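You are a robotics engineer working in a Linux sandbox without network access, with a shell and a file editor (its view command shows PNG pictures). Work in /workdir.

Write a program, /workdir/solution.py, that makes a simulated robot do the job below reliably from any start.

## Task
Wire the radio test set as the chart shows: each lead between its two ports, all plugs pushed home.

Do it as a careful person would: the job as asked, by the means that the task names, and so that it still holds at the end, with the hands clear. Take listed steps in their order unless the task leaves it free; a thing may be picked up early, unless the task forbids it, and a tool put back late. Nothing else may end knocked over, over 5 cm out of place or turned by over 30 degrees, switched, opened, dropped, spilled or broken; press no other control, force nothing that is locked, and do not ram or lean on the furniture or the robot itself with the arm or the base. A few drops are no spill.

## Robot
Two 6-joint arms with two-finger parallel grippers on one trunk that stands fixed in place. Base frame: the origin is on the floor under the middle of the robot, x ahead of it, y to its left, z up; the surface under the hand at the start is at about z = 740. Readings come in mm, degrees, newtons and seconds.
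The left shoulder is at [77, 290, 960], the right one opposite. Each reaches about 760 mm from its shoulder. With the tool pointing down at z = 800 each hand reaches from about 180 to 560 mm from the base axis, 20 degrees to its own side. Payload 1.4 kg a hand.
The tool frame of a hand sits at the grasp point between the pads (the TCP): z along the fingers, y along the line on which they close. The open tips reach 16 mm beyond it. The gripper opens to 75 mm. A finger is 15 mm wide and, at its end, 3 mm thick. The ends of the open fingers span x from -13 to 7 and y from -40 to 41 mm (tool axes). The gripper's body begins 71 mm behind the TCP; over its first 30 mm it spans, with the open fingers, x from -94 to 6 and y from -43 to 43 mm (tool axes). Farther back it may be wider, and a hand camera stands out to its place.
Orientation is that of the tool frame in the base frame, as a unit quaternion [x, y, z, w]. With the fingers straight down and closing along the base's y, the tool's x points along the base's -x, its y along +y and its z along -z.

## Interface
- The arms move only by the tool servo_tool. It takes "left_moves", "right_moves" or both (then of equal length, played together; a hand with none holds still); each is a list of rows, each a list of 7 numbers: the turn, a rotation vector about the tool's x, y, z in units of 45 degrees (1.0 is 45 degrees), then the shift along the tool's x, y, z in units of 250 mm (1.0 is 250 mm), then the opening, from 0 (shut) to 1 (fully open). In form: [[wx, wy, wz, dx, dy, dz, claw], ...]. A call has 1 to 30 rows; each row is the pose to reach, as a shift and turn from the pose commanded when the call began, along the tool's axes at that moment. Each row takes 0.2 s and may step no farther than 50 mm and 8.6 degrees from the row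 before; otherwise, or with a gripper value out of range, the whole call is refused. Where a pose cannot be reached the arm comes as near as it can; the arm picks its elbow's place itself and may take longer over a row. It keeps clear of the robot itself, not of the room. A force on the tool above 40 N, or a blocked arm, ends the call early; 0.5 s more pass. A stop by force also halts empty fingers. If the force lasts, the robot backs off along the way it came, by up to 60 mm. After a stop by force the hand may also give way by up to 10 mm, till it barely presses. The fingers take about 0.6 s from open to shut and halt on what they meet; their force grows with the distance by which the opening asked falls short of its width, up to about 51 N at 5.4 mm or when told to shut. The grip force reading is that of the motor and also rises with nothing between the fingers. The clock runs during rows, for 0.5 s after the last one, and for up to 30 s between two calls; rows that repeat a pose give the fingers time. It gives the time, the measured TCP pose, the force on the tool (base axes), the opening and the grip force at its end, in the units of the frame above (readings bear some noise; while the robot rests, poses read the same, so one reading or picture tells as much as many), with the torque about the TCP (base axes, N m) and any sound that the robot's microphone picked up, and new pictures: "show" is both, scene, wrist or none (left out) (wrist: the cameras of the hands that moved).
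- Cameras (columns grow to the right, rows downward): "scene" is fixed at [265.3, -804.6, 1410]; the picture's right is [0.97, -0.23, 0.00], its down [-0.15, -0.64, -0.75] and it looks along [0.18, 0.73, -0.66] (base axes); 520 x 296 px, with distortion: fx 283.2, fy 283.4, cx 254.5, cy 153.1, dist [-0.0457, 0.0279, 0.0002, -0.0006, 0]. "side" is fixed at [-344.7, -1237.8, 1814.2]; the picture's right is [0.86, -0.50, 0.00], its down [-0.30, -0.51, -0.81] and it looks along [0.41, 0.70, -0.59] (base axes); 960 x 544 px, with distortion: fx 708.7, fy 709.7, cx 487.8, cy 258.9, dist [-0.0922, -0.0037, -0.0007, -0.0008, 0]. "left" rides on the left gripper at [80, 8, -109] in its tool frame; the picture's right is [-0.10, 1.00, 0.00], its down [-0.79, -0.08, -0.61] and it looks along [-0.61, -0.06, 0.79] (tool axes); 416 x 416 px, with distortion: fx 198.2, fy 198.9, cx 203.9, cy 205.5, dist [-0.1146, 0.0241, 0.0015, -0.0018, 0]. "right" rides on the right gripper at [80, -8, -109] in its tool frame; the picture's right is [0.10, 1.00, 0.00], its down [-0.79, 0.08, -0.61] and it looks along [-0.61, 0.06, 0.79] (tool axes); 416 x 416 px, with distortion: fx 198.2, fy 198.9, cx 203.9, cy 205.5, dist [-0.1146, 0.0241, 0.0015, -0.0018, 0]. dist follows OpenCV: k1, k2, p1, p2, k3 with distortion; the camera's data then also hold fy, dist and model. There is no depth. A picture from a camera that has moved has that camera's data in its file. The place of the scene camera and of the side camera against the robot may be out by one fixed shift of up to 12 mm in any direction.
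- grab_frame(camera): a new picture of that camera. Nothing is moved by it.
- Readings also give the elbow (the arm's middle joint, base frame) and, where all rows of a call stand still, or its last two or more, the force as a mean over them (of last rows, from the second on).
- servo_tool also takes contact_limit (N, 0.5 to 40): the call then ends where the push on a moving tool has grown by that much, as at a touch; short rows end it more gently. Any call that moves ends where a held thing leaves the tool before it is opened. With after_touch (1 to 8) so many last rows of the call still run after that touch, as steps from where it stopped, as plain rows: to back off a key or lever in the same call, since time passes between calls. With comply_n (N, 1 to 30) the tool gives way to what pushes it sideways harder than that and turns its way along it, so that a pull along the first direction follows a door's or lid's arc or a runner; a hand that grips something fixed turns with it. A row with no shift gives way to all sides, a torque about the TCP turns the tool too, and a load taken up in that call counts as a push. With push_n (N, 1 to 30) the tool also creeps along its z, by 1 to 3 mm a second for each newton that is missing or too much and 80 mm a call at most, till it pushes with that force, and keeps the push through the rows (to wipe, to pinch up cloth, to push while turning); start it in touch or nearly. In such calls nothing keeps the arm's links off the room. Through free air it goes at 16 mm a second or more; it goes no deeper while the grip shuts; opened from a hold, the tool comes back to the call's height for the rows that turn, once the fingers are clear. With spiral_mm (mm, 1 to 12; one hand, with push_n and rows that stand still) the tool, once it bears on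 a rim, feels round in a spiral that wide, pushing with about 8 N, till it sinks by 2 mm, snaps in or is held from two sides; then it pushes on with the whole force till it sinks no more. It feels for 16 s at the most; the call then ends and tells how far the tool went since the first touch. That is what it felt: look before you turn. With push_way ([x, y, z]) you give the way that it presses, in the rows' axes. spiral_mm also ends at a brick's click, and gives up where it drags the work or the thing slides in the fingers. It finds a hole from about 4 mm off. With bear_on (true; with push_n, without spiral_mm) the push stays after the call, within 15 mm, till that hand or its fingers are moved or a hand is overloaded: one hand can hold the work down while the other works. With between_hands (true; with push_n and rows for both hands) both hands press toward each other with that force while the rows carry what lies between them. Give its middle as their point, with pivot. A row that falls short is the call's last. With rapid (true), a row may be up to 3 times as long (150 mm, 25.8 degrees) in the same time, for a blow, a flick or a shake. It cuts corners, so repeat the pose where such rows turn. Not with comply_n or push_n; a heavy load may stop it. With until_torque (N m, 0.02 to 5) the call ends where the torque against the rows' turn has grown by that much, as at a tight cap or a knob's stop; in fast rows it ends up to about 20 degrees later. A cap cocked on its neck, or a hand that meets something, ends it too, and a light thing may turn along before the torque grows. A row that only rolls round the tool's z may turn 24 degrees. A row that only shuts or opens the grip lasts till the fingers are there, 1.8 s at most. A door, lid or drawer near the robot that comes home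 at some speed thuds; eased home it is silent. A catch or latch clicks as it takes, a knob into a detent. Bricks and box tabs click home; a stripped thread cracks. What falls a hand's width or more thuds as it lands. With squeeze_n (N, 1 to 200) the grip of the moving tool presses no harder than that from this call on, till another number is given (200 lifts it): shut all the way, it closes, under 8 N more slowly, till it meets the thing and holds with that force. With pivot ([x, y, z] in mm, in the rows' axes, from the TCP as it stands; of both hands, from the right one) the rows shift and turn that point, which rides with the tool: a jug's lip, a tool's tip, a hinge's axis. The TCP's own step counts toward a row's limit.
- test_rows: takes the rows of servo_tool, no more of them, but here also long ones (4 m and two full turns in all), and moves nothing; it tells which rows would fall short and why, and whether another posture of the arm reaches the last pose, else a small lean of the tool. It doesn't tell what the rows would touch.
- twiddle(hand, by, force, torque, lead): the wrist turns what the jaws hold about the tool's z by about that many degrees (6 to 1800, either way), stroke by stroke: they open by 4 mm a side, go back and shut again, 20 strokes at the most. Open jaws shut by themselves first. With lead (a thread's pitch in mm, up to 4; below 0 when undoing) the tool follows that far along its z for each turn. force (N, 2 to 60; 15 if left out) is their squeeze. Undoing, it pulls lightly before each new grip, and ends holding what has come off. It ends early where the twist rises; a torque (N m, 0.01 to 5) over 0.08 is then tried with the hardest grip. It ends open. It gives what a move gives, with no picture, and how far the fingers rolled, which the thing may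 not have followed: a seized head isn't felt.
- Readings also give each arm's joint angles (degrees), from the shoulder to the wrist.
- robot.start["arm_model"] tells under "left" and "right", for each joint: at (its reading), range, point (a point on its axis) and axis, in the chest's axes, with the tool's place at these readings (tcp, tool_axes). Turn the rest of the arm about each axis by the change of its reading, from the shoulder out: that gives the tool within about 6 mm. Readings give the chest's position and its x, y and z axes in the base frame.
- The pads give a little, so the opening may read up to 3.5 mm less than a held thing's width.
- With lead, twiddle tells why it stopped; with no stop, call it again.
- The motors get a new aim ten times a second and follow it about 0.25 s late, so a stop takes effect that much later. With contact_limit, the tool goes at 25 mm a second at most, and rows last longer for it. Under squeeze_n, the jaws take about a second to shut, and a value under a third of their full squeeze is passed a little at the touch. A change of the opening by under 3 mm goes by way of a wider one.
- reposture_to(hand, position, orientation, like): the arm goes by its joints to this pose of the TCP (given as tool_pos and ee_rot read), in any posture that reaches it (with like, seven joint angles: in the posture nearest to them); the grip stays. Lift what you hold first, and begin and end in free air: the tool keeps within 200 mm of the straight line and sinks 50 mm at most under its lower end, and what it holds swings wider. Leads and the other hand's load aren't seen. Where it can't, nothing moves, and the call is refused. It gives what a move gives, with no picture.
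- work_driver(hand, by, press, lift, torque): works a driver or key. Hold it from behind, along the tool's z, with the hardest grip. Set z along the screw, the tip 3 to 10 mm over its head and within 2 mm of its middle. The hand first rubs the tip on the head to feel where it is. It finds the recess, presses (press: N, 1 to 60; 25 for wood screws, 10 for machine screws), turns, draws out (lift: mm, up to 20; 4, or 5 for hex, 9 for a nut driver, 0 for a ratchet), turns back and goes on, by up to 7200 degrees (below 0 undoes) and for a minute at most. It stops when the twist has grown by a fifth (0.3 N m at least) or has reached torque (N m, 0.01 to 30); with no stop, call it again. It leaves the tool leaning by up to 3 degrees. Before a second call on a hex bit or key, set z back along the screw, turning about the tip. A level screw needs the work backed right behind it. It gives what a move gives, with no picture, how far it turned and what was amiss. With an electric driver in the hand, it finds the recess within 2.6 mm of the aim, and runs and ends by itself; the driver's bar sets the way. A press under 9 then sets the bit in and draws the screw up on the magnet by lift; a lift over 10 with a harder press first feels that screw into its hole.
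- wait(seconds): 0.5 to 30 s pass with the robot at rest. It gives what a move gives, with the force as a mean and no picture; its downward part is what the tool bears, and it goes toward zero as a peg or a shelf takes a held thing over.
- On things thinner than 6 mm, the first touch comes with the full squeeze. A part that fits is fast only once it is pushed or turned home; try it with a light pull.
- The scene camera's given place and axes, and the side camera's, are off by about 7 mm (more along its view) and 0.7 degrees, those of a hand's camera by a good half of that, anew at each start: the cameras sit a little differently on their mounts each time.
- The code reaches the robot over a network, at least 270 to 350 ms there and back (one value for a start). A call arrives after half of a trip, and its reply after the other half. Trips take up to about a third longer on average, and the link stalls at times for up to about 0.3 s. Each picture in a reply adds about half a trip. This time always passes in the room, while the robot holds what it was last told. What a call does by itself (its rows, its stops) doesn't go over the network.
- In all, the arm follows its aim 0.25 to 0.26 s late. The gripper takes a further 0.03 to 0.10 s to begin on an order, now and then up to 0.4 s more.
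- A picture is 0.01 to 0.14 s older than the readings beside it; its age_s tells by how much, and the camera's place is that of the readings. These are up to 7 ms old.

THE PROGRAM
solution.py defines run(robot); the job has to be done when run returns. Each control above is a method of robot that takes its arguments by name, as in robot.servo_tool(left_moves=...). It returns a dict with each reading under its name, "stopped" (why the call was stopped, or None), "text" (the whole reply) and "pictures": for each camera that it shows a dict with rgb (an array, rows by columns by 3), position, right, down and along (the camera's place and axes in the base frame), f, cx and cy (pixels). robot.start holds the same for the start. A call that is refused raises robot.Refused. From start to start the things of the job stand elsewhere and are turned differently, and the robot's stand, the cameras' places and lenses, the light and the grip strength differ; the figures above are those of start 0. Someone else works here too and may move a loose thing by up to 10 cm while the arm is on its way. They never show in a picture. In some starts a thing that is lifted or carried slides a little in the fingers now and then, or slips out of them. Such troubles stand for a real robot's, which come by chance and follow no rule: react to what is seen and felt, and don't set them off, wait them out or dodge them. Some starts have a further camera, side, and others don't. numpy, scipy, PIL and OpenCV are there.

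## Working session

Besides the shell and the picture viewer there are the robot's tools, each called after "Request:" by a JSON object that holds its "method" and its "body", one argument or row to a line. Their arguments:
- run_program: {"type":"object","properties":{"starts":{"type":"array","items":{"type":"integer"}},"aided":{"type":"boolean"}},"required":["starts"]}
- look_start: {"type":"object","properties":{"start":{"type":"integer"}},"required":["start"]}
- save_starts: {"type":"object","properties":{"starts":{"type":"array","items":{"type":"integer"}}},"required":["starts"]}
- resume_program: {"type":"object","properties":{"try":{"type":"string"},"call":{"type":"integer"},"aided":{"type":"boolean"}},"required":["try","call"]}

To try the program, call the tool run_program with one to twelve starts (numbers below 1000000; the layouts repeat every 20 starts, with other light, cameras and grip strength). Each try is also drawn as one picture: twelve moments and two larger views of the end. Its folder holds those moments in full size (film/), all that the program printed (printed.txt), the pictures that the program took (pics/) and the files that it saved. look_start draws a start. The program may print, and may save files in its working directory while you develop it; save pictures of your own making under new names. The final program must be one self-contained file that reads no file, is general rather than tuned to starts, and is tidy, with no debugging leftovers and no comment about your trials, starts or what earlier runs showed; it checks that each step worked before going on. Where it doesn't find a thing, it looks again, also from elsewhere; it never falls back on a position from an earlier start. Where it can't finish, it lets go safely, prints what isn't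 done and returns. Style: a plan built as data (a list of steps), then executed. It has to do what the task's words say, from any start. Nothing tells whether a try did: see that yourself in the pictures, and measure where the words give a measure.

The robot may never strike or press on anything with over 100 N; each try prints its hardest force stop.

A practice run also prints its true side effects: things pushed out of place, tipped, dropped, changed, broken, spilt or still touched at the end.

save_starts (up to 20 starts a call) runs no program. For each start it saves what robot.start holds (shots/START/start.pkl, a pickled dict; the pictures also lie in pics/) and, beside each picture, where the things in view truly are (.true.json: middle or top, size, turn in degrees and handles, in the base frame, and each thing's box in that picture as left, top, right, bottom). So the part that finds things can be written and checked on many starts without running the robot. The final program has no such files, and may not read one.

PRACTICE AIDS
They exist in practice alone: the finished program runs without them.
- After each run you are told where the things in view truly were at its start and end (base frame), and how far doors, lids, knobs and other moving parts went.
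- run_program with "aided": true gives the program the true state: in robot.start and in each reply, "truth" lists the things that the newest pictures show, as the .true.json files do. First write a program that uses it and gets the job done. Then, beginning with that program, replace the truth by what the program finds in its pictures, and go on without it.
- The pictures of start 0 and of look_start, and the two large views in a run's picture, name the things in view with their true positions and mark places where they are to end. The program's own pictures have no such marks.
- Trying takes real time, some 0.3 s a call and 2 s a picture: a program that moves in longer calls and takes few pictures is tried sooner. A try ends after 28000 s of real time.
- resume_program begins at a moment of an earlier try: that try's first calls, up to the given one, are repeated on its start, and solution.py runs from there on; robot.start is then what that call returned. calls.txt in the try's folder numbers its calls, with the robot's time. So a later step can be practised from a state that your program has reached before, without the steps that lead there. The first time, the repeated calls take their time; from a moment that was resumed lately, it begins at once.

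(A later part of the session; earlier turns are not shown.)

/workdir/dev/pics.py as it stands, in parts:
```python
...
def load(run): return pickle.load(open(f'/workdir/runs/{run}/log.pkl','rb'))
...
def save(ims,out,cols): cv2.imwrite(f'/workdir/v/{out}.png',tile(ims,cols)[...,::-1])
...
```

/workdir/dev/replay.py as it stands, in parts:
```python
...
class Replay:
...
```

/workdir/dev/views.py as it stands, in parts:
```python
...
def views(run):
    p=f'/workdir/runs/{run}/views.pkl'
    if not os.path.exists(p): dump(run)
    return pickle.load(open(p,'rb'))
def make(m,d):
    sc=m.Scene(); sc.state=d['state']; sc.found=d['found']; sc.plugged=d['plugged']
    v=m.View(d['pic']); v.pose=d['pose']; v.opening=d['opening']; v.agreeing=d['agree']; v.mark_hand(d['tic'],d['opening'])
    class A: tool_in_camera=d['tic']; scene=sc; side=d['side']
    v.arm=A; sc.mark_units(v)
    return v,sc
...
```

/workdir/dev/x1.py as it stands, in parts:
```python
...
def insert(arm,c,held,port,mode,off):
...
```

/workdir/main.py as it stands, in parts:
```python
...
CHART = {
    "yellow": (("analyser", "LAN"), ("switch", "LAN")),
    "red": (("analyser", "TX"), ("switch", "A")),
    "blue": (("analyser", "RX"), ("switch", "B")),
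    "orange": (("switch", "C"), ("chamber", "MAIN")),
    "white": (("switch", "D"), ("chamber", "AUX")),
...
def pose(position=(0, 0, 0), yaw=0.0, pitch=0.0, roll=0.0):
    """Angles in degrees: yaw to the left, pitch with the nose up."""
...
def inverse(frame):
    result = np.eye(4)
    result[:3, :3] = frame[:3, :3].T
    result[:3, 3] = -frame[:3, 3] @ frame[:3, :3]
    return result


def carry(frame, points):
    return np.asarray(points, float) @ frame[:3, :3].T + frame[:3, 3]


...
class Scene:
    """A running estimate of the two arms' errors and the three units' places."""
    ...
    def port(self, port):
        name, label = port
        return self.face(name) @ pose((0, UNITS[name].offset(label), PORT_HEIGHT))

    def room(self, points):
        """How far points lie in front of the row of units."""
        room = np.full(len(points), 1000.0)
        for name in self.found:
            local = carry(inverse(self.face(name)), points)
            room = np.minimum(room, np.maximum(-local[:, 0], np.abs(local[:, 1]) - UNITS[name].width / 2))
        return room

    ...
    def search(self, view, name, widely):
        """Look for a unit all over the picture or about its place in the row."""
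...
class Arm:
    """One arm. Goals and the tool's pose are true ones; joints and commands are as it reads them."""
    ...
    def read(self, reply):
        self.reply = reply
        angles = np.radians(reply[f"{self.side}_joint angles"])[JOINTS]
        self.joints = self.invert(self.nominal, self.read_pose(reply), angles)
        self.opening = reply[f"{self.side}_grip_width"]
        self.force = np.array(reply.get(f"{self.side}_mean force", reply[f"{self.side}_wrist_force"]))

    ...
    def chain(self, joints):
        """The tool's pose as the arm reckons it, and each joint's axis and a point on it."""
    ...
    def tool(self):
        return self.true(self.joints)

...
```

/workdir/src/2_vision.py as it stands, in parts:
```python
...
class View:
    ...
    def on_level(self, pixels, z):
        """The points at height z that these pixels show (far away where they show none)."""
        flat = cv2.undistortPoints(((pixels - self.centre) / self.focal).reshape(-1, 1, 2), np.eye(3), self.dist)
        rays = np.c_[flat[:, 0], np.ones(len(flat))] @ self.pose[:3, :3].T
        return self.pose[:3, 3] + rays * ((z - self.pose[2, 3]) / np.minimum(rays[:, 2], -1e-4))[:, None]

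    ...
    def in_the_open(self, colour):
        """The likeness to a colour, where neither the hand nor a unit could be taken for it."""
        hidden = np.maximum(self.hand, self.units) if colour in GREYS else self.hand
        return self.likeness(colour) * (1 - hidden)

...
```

View /workdir/v/a.png

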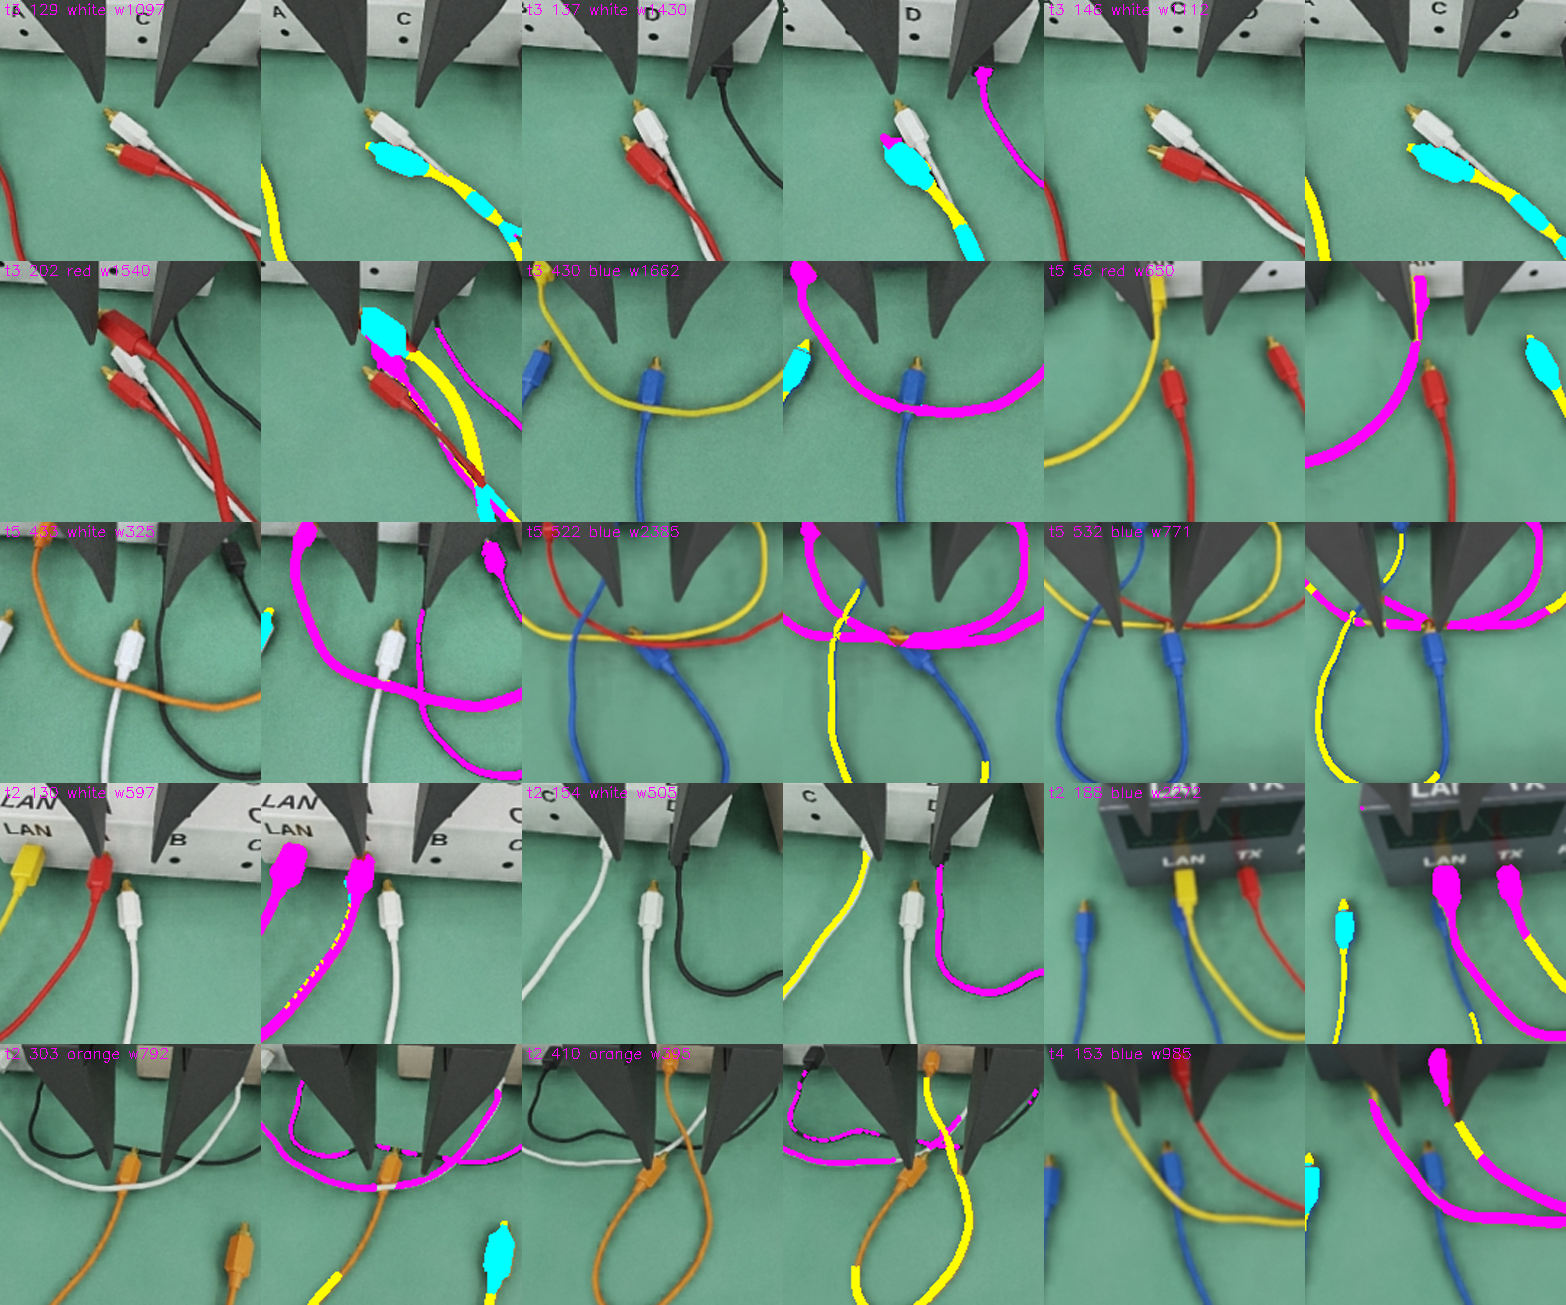

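```bash
cd /workdir && cat > dev/an2.py <<'E'
import re,sys,glob,pickle,numpy as np
sys.path.insert(0,'/workdir/dev'); from replay import *
m=load('/workdir/main.py'); np.set_printoptions(precision=2,suppress=True,linewidth=200)
rows=[]
vec=lambda l: np.array(re.search(r'\[(.*?)\]',l)[1].split(),float)
for f in sorted(glob.glob(f'runs/{sys.argv[1]}_start*/notes.txt')):
    run=f.split('/')[1]; rb=Replay(run); sc=m.Scene(); arms={s[0]:m.Arm(rb,s,sc) for s in('left','right')}
    L=open(f).read().split('\n'); sw=False
    for i,l in enumerate(L):
        if l.startswith('== connect'): col=l.split()[2]
        if ' shut ' in l: sw=False; n=0
        if ' in hand ' in l:
            q=re.search(r'in hand (\S+) \[(.*?)\] (\S+) \[(.*?)\]',l)
            if q: sw|=float(q[3])>=max(float(q[1])+.03,.45)-1e-6 and abs(float(q[4].split()[1]))>8
        if ' probe ' in l and not sw and 'stopped' not in l:
            k=int(l.split()[0]); a=arms[l.split()[2]]; a.read(rb.log[k-1][2]); tool,axes,points=a.chain(a.joints)
            tip=m.carry(tool@m.inverse(m.WORK),(25,0,0)); J=np.cross(axes,tip-points); C=(J.T/m.STIFFNESS)@J
            r,p=vec(L[i-1]),vec(l); ok=any('snap' in x for x in L[i+1:i+3] if ' push ' in x)
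            if abs(r[1])<3 and 2<r[2]<8 and -6<r[0]<-1:
                rows.append((int(run[-1]),k,col=='yellow',n,ok,*r,*p,C[0,0],C[1,0],C[2,0],C[1,2],C[2,2],np.degrees(a.joints[0]),np.degrees(a.joints[4])))
            n+=1
    del rb
A=np.array(rows); np.save('/tmp/probe.npy',A)
E
python dev/an2.py 015; python - <<'E'
import numpy as np
np.set_printoptions(precision=2,suppress=True,linewidth=200)
A=np.load('/tmp/probe.npy'); print(len(A),'ok',A[:,4].mean())
dy=A[:,9]-A[:,6]; ok=A[:,4]>0
print('run k lan n ok | ready | probe | Cxx Cyx Czx Cyz Czz j1 j5')
print(A[~ok]); print('ok: ratio, dy'); print(np.c_[A[:,12]/A[:,11],dy][ok][np.argsort((A[:,12]/A[:,11])[ok])][::4].T)
for name,s in(('miss',~ok),('ok',ok)): print(name,np.polyfit((A[:,12]/A[:,11])[s],dy[s],1),np.corrcoef((A[:,12]/A[:,11])[s],dy[s])[0,1], 'ready y sd',A[s,6].std())
E
```

```text
97 ok 0.711340206185567
run k lan n ok | ready | probe | Cxx Cyx Czx Cyz Czz j1 j5
[[  0.   209.     0.     0.     0.    -3.7   -1.     6.4   -2.3    2.2  -10.     4.86  -0.85   4.65  -2.47   6.38  42.66 123.59]
 [  0.   215.     0.     1.     0.    -4.    -0.2    6.9    1.1   -3.5    2.8    4.59  -0.63   4.6   -2.54   6.7   43.25 123.84]
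 [  0.   261.     1.     0.     0.    -2.3    0.4    5.4    5.9    0.9    1.4    7.05   0.43   6.33   0.67   6.48  -8.03  84.59]
 [  0.   333.     0.     0.     0.    -2.9   -0.4    5.1    7.    -1.1    1.3    4.91   0.85   5.43   1.93   7.24  27.36 111.66]
 [  0.   341.     0.     1.     0.    -4.2    0.1    6.2    5.1    0.4   -0.8    5.03   0.85   5.48   1.96   7.19  27.35 111.1 ]
 [  0.   352.     0.     3.     0.    -5.2   -1.6    6.4    2.5   -2.6   -2.4    5.07   0.87   5.5    1.93   7.17  26.93 110.78]
 [  0.   366.     0.     0.     0.    -2.9    0.     5.9   10.9    1.8    5.     4.77   0.77   5.42   1.94   7.45  27.34 111.65]
 [  0.   374.     0.     1.     0.    -4.1    0.8    6.7    9.1    2.3    4.3    4.88   0.74   5.48   1.96   7.45  27.08 110.73]
 [  0.   380.     0.     2.     0.    -3.8    2.5    7.     7.1    3.4    0.7    4.91   0.8    5.46   1.96   7.35  27.51 111.48]
 [  0.   387.     0.     3.     0.    -4.    -2.4    6.3    5.1   -4.2   -1.7    5.08   0.83   5.56   1.89   7.29  26.19 110.34]
 [  0.   567.     0.     2.     0.    -5.1    2.6    4.8    0.6    2.1    3.4    5.09  -0.86   5.62  -1.53   7.29 -21.63  71.52]
 [  0.   716.     0.     0.     0.    -1.7    0.1    6.1    7.2   -1.4    1.5    5.79   0.01   6.19   0.05   7.54   0.56  89.91]
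 [  0.   723.     0.     1.     0.    -3.     0.3    7.4    6.1    0.7   -1.6    5.93  -0.03   6.23   0.07   7.45   0.58  89.43]
 [  0.   856.     0.     0.     0.    -3.5   -0.     6.6   -0.4    3.5   -5.4    4.04   0.67   4.93   1.94   7.54  29.61 114.06]
 [  1.   790.     0.     3.     0.    -4.3   -2.1    6.     0.4   -4.5   -4.3    5.7   -0.16   6.12  -0.34   7.5    4.13  92.25]
 [  3.   343.     1.     0.     0.    -5.6    0.3    3.5    2.1    1.5    1.2    4.05  -0.02   4.2    2.76   7.3   48.34 128.  ]
 [  3.   348.     1.     1.     0.    -4.7   -0.2    5.1    1.1    3.8    0.6    4.17  -0.     4.24   2.77   7.26  48.36 127.6 ]
 [  3.   353.     1.     2.     0.    -4.3    2.6    6.6    0.5    3.2   -1.3    4.19   0.02   4.26   2.78   7.24  48.27 127.36]
 [  3.   358.     1.     3.     0.    -4.6   -2.5    5.9    0.3    1.    -0.1    4.19   0.01   4.29   2.81   7.29  47.93 126.85]
 [  3.   373.     1.     0.     0.    -3.8   -0.5    4.2    2.3    2.5   -0.7    5.23   0.36   4.64   2.92   6.79  45.96 121.28]
 [  3.   557.     0.     0.     0.    -2.9    0.5    4.5   -1.5    3.3   -4.8    5.52  -1.38   5.26  -1.88   6.18  31.07 116.77]
 [  4.    66.     0.     0.     0.    -3.7    0.2    5.1    0.6   -3.7    0.1    4.21   0.32   3.86  -2.53   7.29  52.74 132.93]
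 [  4.    74.     0.     1.     0.    -3.1    0.7    7.6    0.9   -6.     2.1    4.17   0.39   3.85  -2.56   7.38  52.92 132.87]
 [  4.    79.     0.     2.     0.    -5.6    2.5    6.5    0.7   -3.2    1.7    4.08   0.39   3.83  -2.57   7.4   52.84 133.13]
 [  4.    85.     0.     3.     0.    -3.5   -1.9    7.4    1.5   -8.4    2.8    4.05   0.46   3.79  -2.57   7.47  53.29 133.62]
 [  5.    21.     1.     0.     0.    -5.    -0.2    4.9    2.4    2.4   -3.3    6.86  -0.02   6.34  -0.04   6.61   0.42  90.46]
 [  5.    39.     1.     0.     0.    -4.1   -1.3    5.4   -0.6    1.4   -4.1    5.38  -0.89   4.83  -2.59   6.25  41.42 119.74]
 [  5.    45.     1.     1.     0.    -4.6    0.     5.2    1.1   -4.7   -0.2    5.39  -0.77   4.87  -2.72   6.42  41.55 118.64]]
ok: ratio, dy
[[-0.24 -0.19 -0.17 -0.15 -0.14 -0.12 -0.11 -0.08 -0.05  0.    0.01  0.04  0.06  0.08  0.11  0.14  0.17  0.2 ]
 [ 0.    1.8   0.5   0.    0.8  -0.8  -1.9  -0.1  -0.8  -1.4  -0.1   1.1  -2.6   1.2   0.6   0.5   0.3  -1.2 ]]
miss [-3.57 -0.13] -0.14283483481957854 ready y sd 1.383480342159894
ok [-1.01 -0.06] -0.11429712680380649 ready y sd 0.795088367068199
```

```bash
cd /workdir && grep -l spiral dev/*.py v/src_v*/*.py; show(){ awk -v a=$2 -v b=$3 '$1>=a && $1<=b' runs/015_start$1/notes.txt | grep -E 'standoff|ready|probe|push' | sed 's/standoff [0-9]*/so/; s/, [0-9]*s / /' | cut -d' ' -f1,3- | cut -c1-130; echo; }; show 4 62 80; show 3 340 349; show 3 370 374; show 5 19 25; show 5 34 50; show 0 258 268; show 0 714 725
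```

```text
dev/x1.py
dev/x2.py
62 l so [-17.7 -4.4 -0.6] f[-2. 3. 1.] [('red', 439, -57, 771, -2, 98)]
65 l ready [-3.7 0.2 5.1] f[-2. 2. 1.] [('red', 453, -52, 776, -1, 98)]
66 l probe [0.6 -3.7 0.1] f[-6. 3. 2.] [('red', 456, -56, 771, -2, 98)]
67 l push [-9.4 -0.6 -3.1 1.4 1.4 -1.2] f[-5. 3. 1.] [('red', 456, -57, 770, -2, 88)]
68 l push [-9.2 -1.1 -3.5 0.9 1.4 -0.8] f[-5. 3. 1.] [('red', 456, -57, 770, -1, 88)]
69 l so [-13.5 5.9 -2.5] f[2. -2. -2.] [('red', 442, -47, 769, 0, 98)]
73 l ready [-3.1 0.7 7.6] f[2. -2. -1.] [('red', 453, -51, 778, 0, 101)]
74 l probe [0.9 -6. 2.1] f[-7. 3. 3.] [('red', 456, -59, 774, -2, 98)]
75 l push [-9.2 -0.7 -0.7 1. 1.3 -1.1] f[-5. 3. 1.] [('red', 456, -59, 775, -2, 90)]
76 l push [-8.9 -1. -1.1 0.9 1.3 -1. ] f[-6. 4. 1.] [('red', 456, -60, 775, -1, 89)]
77 l so [-11.6 1.8 4. ] f[2. -2. -2.] [('red', 445, -51, 775, 1, 100)]
78 l ready [-5.6 2.5 6.5] f[1. -3. -2.] [('red', 451, -50, 777, -1, 100)]
79 l probe [0.7 -3.2 1.7] f[-7. 3. 2.] [('red', 456, -56, 773, -2, 99)]
80 l push [-9.4 -1.3 -3. 1.2 1.4 -1.4] f[-5. 2. 2.] [('red', 456, -57, 772, -2, 90)]

340 r so [-16.3 -1. -3.8] f[-2. -2. 1.] [('yel', 437, -2, 772, 0, 94)]
342 r ready [-5.6 0.3 3.5] f[0. -0. 1.] [('yel', 448, 0, 776, -1, 102)]
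343 r probe [2.1 1.5 1.2] f[-5. -2. 2.] [('yel', 455, 1, 774, 1, 101)]
344 r push [-11.8 0.5 -7.3 -1.2 1.6 1.9] f[-7. -2. 3.] [('yel', 455, 2, 766, 2, 96)]
345 r so [-12.5 -6.1 -1.1] f[2. 1. -2.] [('yel', 442, -6, 772, 0, 102)]
347 r ready [-4.7 -0.2 5.1] f[-0. -0. -1.] [('yel', 450, 0, 778, 0, 101)]
348 r probe [1.1 3.8 0.6] f[-7. -3. 3.] [('yel', 455, 4, 774, 2, 100)]
349 r push [-13.1 1.3 -3.6 -1.5 1.9 1.7] f[-6. -2. 3.] [('yel', 455, 6, 769, 2, 96)]

370 r so [-13.7 -4. 2.8] f[-2. -2. 1.] [('yel', 440, -4, 773, 0, 93)]
372 r ready [-3.8 -0.5 4.2] f[-2. -1. 1.] [('yel', 450, 0, 774, 0, 94)]
373 r probe [2.3 2.5 -0.7] f[-5. -2. 2.] [('yel', 455, 2, 769, 2, 92)]
374 r push [-11.3 0.6 -2.8 -1.6 1.5 1.4] f[-8. -3. 5.] [('yel', 455, 3, 767, 2, 88)]

19 l so [-15.2 -1.1 1.6] f[-2. -0. 1.] [('yel', 437, 294, 772, 0, 91)]
20 l ready [-5. -0.2 4.9] f[-1. -0. 2.] [('yel', 447, 295, 775, 0, 93)]
21 l probe [2.4 2.4 -3.3] f[-5. -0. 2.] [('yel', 455, 297, 767, 0, 91)]
22 l push [-11.1 -0.8 -7.4 0.4 2.1 -0.2] f[-4. -0. 2.] [('yel', 455, 297, 760, 0, 87)]
23 l so [-13.8 1.8 4.8] f[2. -0. -2.] [('yel', 441, 297, 775, 0, 93)]
24 l ready [-5. 0.5 5.9] f[-0. 0. -2.] [('yel', 450, 296, 776, 0, 92)]
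25 l probe [3.6 0.2 -0.6] f[-5. 0. 3.] [('yel', 458, 295, 769, 0, 92)]

34 l so [-16.7 -1.8 3.8] f[-2. 1. 1.] [('yel', 439, 49, 774, 1, 93)]
38 l ready [-4.1 -1.3 5.4] f[-1. 2. 2.] [('yel', 452, 49, 775, 2, 95)]
39 l probe [-0.6 1.4 -4.1] f[-6. 2. 2.] [('yel', 455, 52, 766, 1, 92)]
40 l push [-13.9 2. -8.7 1.6 2.6 -1.2] f[-7. 1. 2.] [('yel', 455, 53, 758, 0, 87)]
41 l so [-13.1 2.5 0.2] f[2. -1. -2.] [('yel', 441, 53, 770, 2, 93)]
44 l ready [-4.6 0. 5.2] f[1. -2. -1.] [('yel', 449, 50, 774, 0, 94)]
45 l probe [1.1 -4.7 -0.2] f[-7. 2. 2.] [('yel', 455, 46, 770, -1, 92)]
46 l push [-12.6 -0.2 -2.9 1.3 2. -1.8] f[-6. 3. 2.] [('yel', 455, 44, 768, -1, 88)]
47 l so [-15.2 3.4 0.1] f[2. -1. -2.] [('yel', 440, 53, 770, 1, 93), ('red', 392, 43, 747, 8, 90)]

258 l so [-15.1 -4.2 3.9] f[-2. -0. 2.] [('yel', 437, 340, 773, 179, 91)]
260 l ready [-2.3 0.4 5.4] f[-1. 0. 2.] [('yel', 450, 345, 774, 180, 92)]
261 l probe [5.9 0.9 1.4] f[-4. -0. 2.] [('yel', 458, 345, 770, 180, 91)]
262 l push [-2.5 0.1 -0.1 -0.2 -0.1 0.2] f[-5. -1. 4.] [('yel', 463, 345, 771, 180, 87)]
263 l push [-1.3 0.3 0.1 0.2 -0. 0.1] f[-4. 0. 3.] [('yel', 464, 345, 771, 180, 87)]
264 l so [-13.7 -2.5 6.3] f[2. -0. -2.] [('yel', 440, 342, 775, 179, 91)]
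266 l ready [-4.8 0.2 5.7] f[0. -1. 1.] [('yel', 450, 345, 773, 180, 95)]
267 l probe [6.5 1. 1.6] f[-6. -0. 3.] [('yel', 460, 345, 770, 180, 91)]
268 l push [-1.9 -0.7 0. -0.1 0.3 0.4] f[-7. -1. 4.] [('yel', 465, 345, 771, 180, 88)]

714 r so [-16.6 3.4 -0.6] f[-1. 1. 2.] [('ora', 432, -292, 768, -1, 98)]
715 r ready [-1.7 0.1 6.1] f[-2. 1. 1.] [('ora', 448, -295, 774, -1, 99)]
716 r probe [7.2 -1.4 1.5] f[-3. 0. 1.] [('ora', 456, -296, 770, -1, 96)]
717 r push [1.6 1.3 -2.9 0.2 -0.3 0.1] f[-2. 1. 2.] [('ora', 460, -295, 771, -1, 88)]
718 r push [1.8 0.6 -1.8 0.1 -0.2 0.1] f[4. 1. -6.] [('ora', 460, -295, 771, 0, 88)]
719 r so [-18.9 -1.8 -2.3] f[2. -0. -2.] [('ora', 432, -297, 767, -1, 95)]
722 r ready [-3. 0.3 7.4] f[-0. -0. -2.] [('ora', 448, -295, 776, -1, 97)]
723 r probe [6.1 0.7 -1.6] f[-4. -0. 3.] [('ora', 457, -295, 768, 0, 95)]
724 r push [1.9 -0.2 -0.2 0.1 -0.5 0.1] f[-4. 0. 2.] [('ora', 462, -295, 770, -1, 89)]
725 r push [2.6 -0.4 0.5 0. -0.4 -0.1] f[2. -0. -4.] [('ora', 463, -295, 771, -1, 88)]
```

```bash
cd /workdir && cat > dev/an3.py <<'E'
import re,sys,glob,numpy as np,collections
np.set_printoptions(precision=1,suppress=True,linewidth=200)
R=collections.defaultdict(list)
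for f in sorted(glob.glob(f'runs/{sys.argv[1]}_start*/notes.txt')):
    L=open(f).read().split('\n')
    for i,l in enumerate(L):
        if l.startswith('== connect'): col=l.split()[2]
        if ' standoff ' in l and ' shut ' in L[i-2]:
            t=[x for x in re.findall(r"\('(\w+)', (\d+), (-?\d+), (\d+), (-?\d+), (\d+)\)",l) if x[0]==col[:3] and int(x[3])>760]
            if t: R['lan' if col=='yellow' else 'hex'].append((int(f.split('start')[1].split('/')[0]),int(t[0][5])))
for k,v in R.items():
    v=np.array(v); print(k,len(v),np.percentile(v[:,1],[0,10,25,50,75,90,100]),[round(np.median(v[v[:,0]==s,1]),1) for s in sorted(set(v[:,0]))])
E
python dev/an3.py 015;  python dev/an3.py 013; grep -h ' push ' runs/015_start*/notes.txt | grep snap | sed 's/.*snap//' | grep -o '^ \[[^]]*\]' | tr -d '[]' | python -c "
import sys,numpy as np
A=np.loadtxt(sys.stdin); print(len(A),A.mean(0).round(1),A.std(0).round(1))"; for s in 0 1 2 3 4 5 6 7; do grep -B1 ' push .*snap' runs/015_start$s/notes.txt | grep -c ' push \['; done
```

```text
hex 90 [ 86.  95.  97.  98.  98.  99. 100.] [np.float64(97.0), np.float64(98.0), np.float64(98.0), np.float64(97.5), np.float64(98.0), np.float64(98.0), np.float64(97.5), np.float64(98.0)]
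lan 22 [89. 91. 92. 93. 93. 94. 94.] [np.float64(90.0), np.float64(93.0), np.float64(93.0), np.float64(93.0), np.float64(94.0), np.float64(92.0), np.float64(93.5), np.float64(91.5)]
hex 16 [96. 97. 97. 98. 99. 99. 99.] [np.float64(98.0), np.float64(98.0)]
lan 3 [93.  93.2 93.5 94.  94.5 94.8 95. ] [np.float64(94.5), np.float64(93.0)]
93 [-1.2 -0.1 -0.8  0.  -0.  -0.1] [1.3 1.2 1.9 0.5 0.4 0.3]
2
3
0
2
0
0
1
3
```

```bash
cd /workdir && cat > dev/arcs.py <<'E'
import sys; sys.path.insert(0,'/workdir/dev'); sys.path.insert(0,'/workdir')
from views import *; import main as m, cv2
im=np.full((2*400,3*520,3),255,np.uint8)
col=dict(red=(0,0,220),blue=(220,60,0),yellow=(0,190,200),orange=(0,120,255),white=(150,150,150),black=(0,0,0))
for s in (0,1,2,5,6,7):
    ds=views(f'015_start{s}'); last=[d for d in ds if 'inspect' in d['stack']][-4:]
    for d in last:
        v,sc=make(m,d)
        for n,(c,ends) in enumerate(m.CHART.items()):
            if not set(ends)<=sc.plugged: continue
            px=np.argwhere(cv2.erode(v.in_the_open(c),np.ones((2,2)))>.7)[:,::-1].astype(float)
            if not len(px): continue
            p=v.on_level(px,755)
            for _ in range(3): p=v.on_level(px,740+np.interp(sc.room(p),[40,110,140],[30,12,8]))
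            a,b=(sc.port(e)[:2,3] for e in ends); u=(a-b)/np.linalg.norm(a-b); q=p[:,:2]-(a+b)/2
            x,y=q@u,q@np.array([-u[1],u[0]]); k=(np.abs(x)<170)&(y>0)&(y<230)&(np.linalg.norm(p-v.pose[:3,3],axis=1)<300)
            im[(20+y[k]*1.5).astype(int)+400*(n//3),(260-x[k]*1.5).astype(int)+520*(n%3)]=col[c]
t=np.linspace(0,np.pi,60)
for n in range(6):
    for x,y in zip(121*np.cos(t),140*np.sin(t)**.7): cv2.circle(im,(int(260-x*1.5)+520*(n%3),int(20+np.nan_to_num(y)*1.5)+400*(n//3)),2,(0,200,0),-1)
cv2.imwrite('/workdir/v/a.png',im)
E
python dev/arcs.py 2>&1 | tail -3
```

```text
(no output)
```

View /workdir/v/a.png

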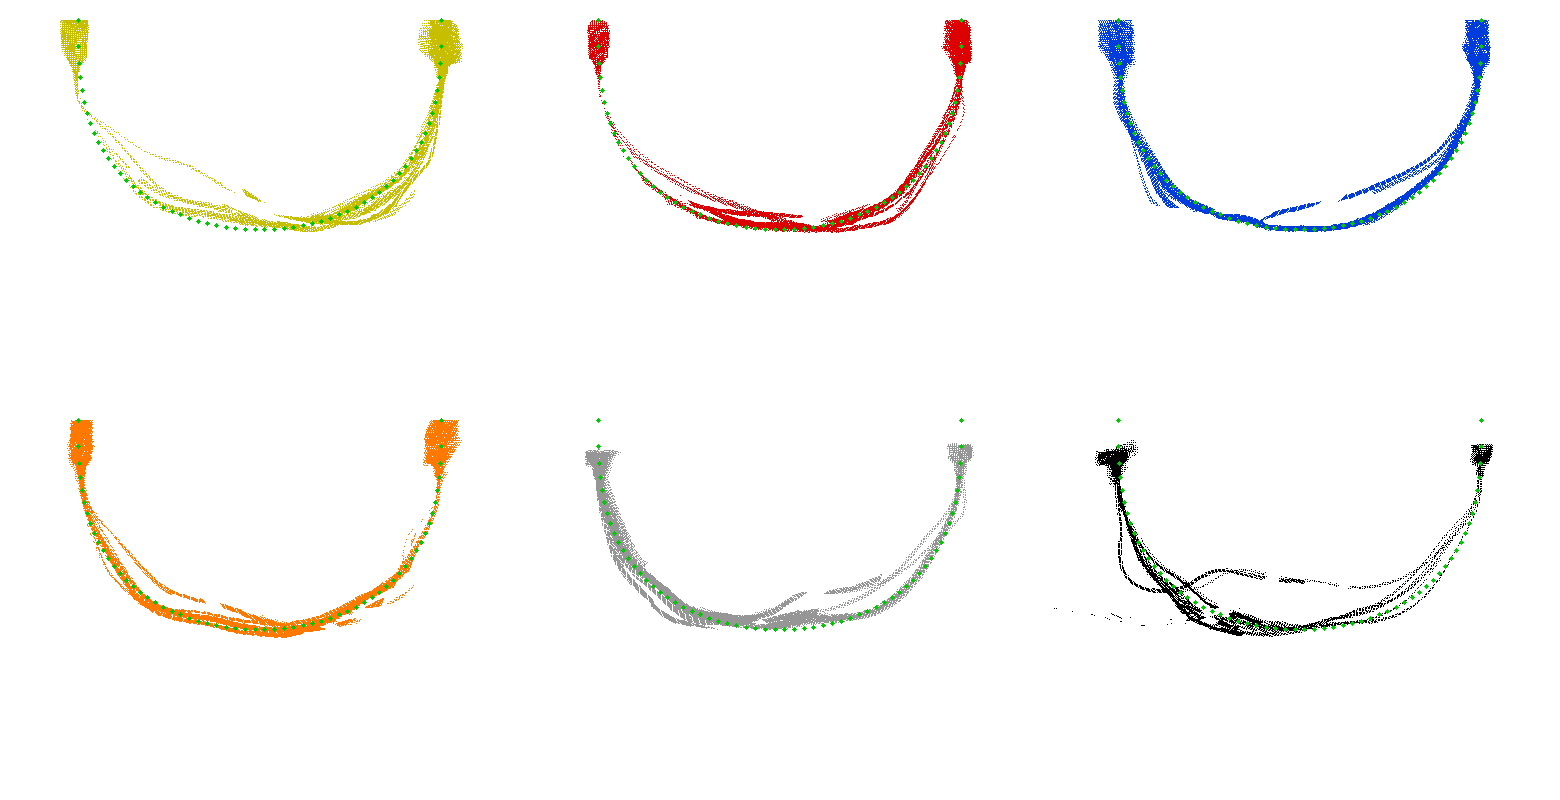

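```bash
cd /workdir; df -h . | tail -1; wc -l src/*.py; cat build.sh; cat src/1_model.py
```

```text
/dev/vda        252G  4.5G   77G   6% /
  207 src/1_model.py
  434 src/2_vision.py
  375 src/3_arm.py
  556 src/4_job.py
 1572 total
#!/bin/bash
# build.sh [job file] : development build with notes and the recorder; build.sh final : the plain program
cd /workdir
if [ "$1" = final ]; then cat src/1_model.py src/2_vision.py src/3_arm.py src/4_job.py | grep -v '# dev$' > solution.py
else cat src/1_model.py src/2_vision.py src/3_arm.py src/4_job.py dev/notes.py $1 > main.py; cat main.py dev/wrap.py > solution.py; fi
python -c "import solution"
"""Wire the radio test set: pick up each plug and push it home in its port.

The arms' readings are some millimetres and degrees out, so the hand cameras lead the work.
The lettering and the ports on the three units tell where a hand really is, and a plug is
located, on the mat, in the fingers or in its port, by fitting its outline to a picture.
Lengths are in mm. A pose is a 4 x 4 matrix; a plug's x points to its tip and its z up.
"""
from collections import Counter
from dataclasses import dataclass
from itertools import combinations, permutations, product

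import cv2
import numpy as np
from scipy.spatial.transform import Rotation

# ------------------------------------------------------------------ the job

CHART = {
    "yellow": (("analyser", "LAN"), ("switch", "LAN")),
    "red": (("analyser", "TX"), ("switch", "A")),
    "blue": (("analyser", "RX"), ("switch", "B")),
    "orange": (("switch", "C"), ("chamber", "MAIN")),
    "white": (("switch", "D"), ("chamber", "AUX")),
    "black": (("switch", "DC"), ("chamber", "DC")),
}

# ------------------------------------------------------------------ what the things look like

MAT_Z = 740.0
PORT_HEIGHT, LABEL_HEIGHT, LETTER_HEIGHT = 31.0, 53.3, 11.4


@dataclass(frozen=True)
class Unit:
    width: float
    height: float
    ink: int            # 1: light lettering on a dark face, -1: the other way round
    pitch: float
    ports: tuple        # from left to right
    beside: float       # roughly how far to the left of the switch unit it stands
    fittings: tuple = ()    # boxes that stand out from the face

    def offset(self, port):
        """How far to the left of the face's middle a port lies."""
        return ((len(self.ports) - 1) / 2 - self.ports.index(port)) * self.pitch


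UNITS = {
    "switch": Unit(330, 68, -1, 52, ("LAN", "A", "B", "C", "D", "DC"), 0),
    "analyser": Unit(210, 128, 1, 55, ("LAN", "TX", "RX"), 320),
    "chamber": Unit(210, 130, -1, 55, ("MAIN", "AUX", "DC"), -320,
                    (((-8, 55, 72), (0, 75, 104)), ((-8, -75, 72), (0, -55, 104)))),
}


def arc(x, y, rx, ry, start, end):
    angle = np.radians(np.linspace(start, end, 9))
    return list(zip(x + rx * np.cos(angle), y + ry * np.sin(angle)))


GLYPHS = {  # advance and strokes, in letter heights
    "A": (1.05, [[(.14, 0), (.52, 1), (.9, 0)], [(.27, .33), (.77, .33)]]),
    "B": (1.05, [[(.2, 0), (.2, 1)], [(.2, .92), *arc(.6, .72, .22, .2, 90, -90), (.2, .52),
                                      *arc(.62, .3, .26, .22, 90, -90), (.2, .08)]]),
    "C": (1.05, [arc(.55, .5, .39, .43, 35, 325)]),
    "D": (1.05, [[(.2, 0), (.2, 1)], [(.2, .92), *arc(.5, .5, .38, .42, 90, -90), (.2, .08)]]),
    "I": (0.40, [[(.2, 0), (.2, 1)]]),
    "L": (0.89, [[(.2, 1), (.2, .08), (.85, .08)]]),
    "M": (1.21, [[(.19, 0), (.2, 1), (.605, .05), (1.01, 1), (1.02, 0)]]),
    "N": (1.05, [[(.19, 0), (.2, 1), (.85, 0), (.86, 1)]]),
    "R": (1.05, [[(.2, 0), (.2, 1)], [(.2, .92), *arc(.6, .69, .26, .23, 90, -90), (.2, .46)],
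                 [(.58, .46), (.89, 0)]]),
    "T": (0.89, [[(.02, .92), (.87, .92)], [(.445, .92), (.445, 0)]]),
    "U": (1.05, [[(.19, 1), *arc(.52, .38, .33, .31, 180, 360), (.85, 1)]]),
    "X": (0.97, [[(.13, 0), (.82, 1)], [(.15, 1), (.84, 0)]]),
}


def ring(x, radius, corners=12):
    angle = np.arange(corners) * 2 * np.pi / corners
    return np.c_[np.full(corners, x), radius * np.cos(angle), radius * np.sin(angle)]


def oblong(x, width, height, bevel=1.0):
    return np.array([[x, a * (width / 2 - c), b * (height / 2 - bevel + c)]
                     for a in (-1, 1) for b in (-1, 1) for c in (0, bevel)])


@dataclass(frozen=True)
class Shape:
    """A plug as convex solids about the middle of its body."""
    body: np.ndarray
    boot: np.ndarray
    nose: np.ndarray
    shoulder: float     # x of the part that comes up against the port
    tilt: float         # how far the nose is raised while the tip feels for the port

    @property
    def tip(self):
        return self.nose[:, 0].max()


HEX = Shape(np.vstack([ring(12.5, 8, 6), ring(-9.9, 8, 6), ring(-12.5, 5.6, 6)]),
            np.vstack([ring(-12.5, 4.6), ring(-21.8, 2.8)]), np.vstack([ring(12.5, 4.5), ring(25.2, 3)]), 16.7, 9)
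LAN = Shape(np.vstack([oblong(14, 16, 14, 1.5), oblong(-13, 16, 14, 1.5), oblong(-14, 14, 12)]),
            np.vstack([ring(-14, 4.4), ring(-22.3, 3.1)]), np.vstack([oblong(14, 12, 8), oblong(27, 12, 8)]), 14.5, 4)
POWER = Shape(np.vstack([oblong(13, 15, 14, 1.5), oblong(-12, 15, 14, 1.5), oblong(-13, 13, 12)]),
              np.vstack([ring(-13, 4.4), ring(-21.5, 3.0)]), np.vstack([ring(13, 3), ring(25, 3)]), 14.4, 9)
SHAPES = dict(red=HEX, blue=HEX, orange=HEX, white=HEX, yellow=LAN, black=POWER)
PLUG_Z = MAT_Z + 7

COLOURS = {  # colour when the mat has its own, and the range of brightness it comes in
    "red": ((186, 52, 48), .55, 1.3),
    "blue": ((50, 94, 172), .55, 1.3),
    "orange": ((206, 128, 44), .6, 1.25),
    "yellow": ((216, 194, 43), .5, 1.25),
    "white": ((212, 213, 211), .7, 1.3),
    "black": ((50, 52, 52), .2, 1.6),
    "mat": ((109, 163, 139), .65, 1.3),
    "beige": ((196, 181, 161), .6, 1.2),
}
GREYS = ("black", "white")

# One finger, with y counted outwards from its pad, and the gripper's body (tool axes).
FINGER = np.array([(6, 0, 16), (6, 3, 16), (-6, 0, 16), (-6, 2, 16), (-48, 0, -30), (-88, 0, -50),
                   (-88, 8, -58), (6, 0, -62), (6, 24, -58), (-15, 24, -62)], float)
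FINGERTIP_EDGE = np.array([(-28.5, 0, -14), (-6, 0, 16), (6, 0, 16), (6, 2.7, 16), (6, 5.2, 2)])
PALM = np.array([(x, y, z) for x in (-50, 8) for y in (-46, 46) for z in (-64, -160)], float)


def edges(corners):
    """Points along all the lines between some corners."""
    corners = np.array(corners, float)
    pairs = [(a, b) for k, a in enumerate(corners) for b in corners[:k]]
    return np.vstack([np.linspace(a, b, 7) for a, b in pairs])


def box(xs, ys, zs):
    return [(x, y, z) for x in xs for y in ys for z in zs]


JAW = 26.0      # the opening with which plugs are taken
HAND = np.vstack([*[edges((FINGER + [0, JAW / 2, 0]) * [1, side, 1]) for side in (1, -1)],
                  edges(box((-94, 6), (-43, 43), (-71, -101))),
                  edges(box((-80, -10), (-35, 35), (-101, -240))),
                  edges(box((6, 80), (-30, 30), (-100, -125)) + box((99,), (-30, 30), (-121,)))])

# ------------------------------------------------------------------ poses


def pose(position=(0, 0, 0), yaw=0.0, pitch=0.0, roll=0.0):
    """Angles in degrees: yaw to the left, pitch with the nose up."""
    result = np.eye(4)
    if yaw or pitch or roll:
        result[:3, :3] = Rotation.from_euler("ZYX", [yaw, -pitch, roll], degrees=True).as_matrix()
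    result[:3, 3] = position
    return result


def hand_pose(position=(0, 0, 0), yaw=0.0, lean=0.0):
    """The tool with its fingers leaning forward from straight down."""
    return pose(position, yaw, lean) @ np.diag([-1.0, 1, -1, 1])


def nudge(twist):
    """The pose made of a shift and a rotation vector."""
    result = np.eye(4)
    result[:3, :3] = cv2.Rodrigues(np.array(twist[3:], float))[0]
    result[:3, 3] = twist[:3]
    return result


def twist_of(frame):
    return np.r_[frame[:3, 3], Rotation.from_matrix(frame[:3, :3]).as_rotvec()]


def inverse(frame):
    result = np.eye(4)
    result[:3, :3] = frame[:3, :3].T
    result[:3, 3] = -frame[:3, 3] @ frame[:3, :3]
    return result


def carry(frame, points):
    return np.asarray(points, float) @ frame[:3, :3].T + frame[:3, 3]


def shifted(frame, shift):
    return pose(shift) @ frame


def heading(frame):
    return np.degrees(np.arctan2(frame[1, 0], frame[0, 0]))


def gap(a, b):
    return np.linalg.norm(a[:3, 3] - b[:3, 3])


def slopes(function, at, step):
    """The value of a vector function and its derivatives."""
    value = function(at)
    return value, np.stack([(function(at + d) - value) / d.sum() for d in np.eye(len(at)) * step], -1)


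TWIST_STEP = np.r_[[1e-2] * 3, [1e-4] * 3]
```

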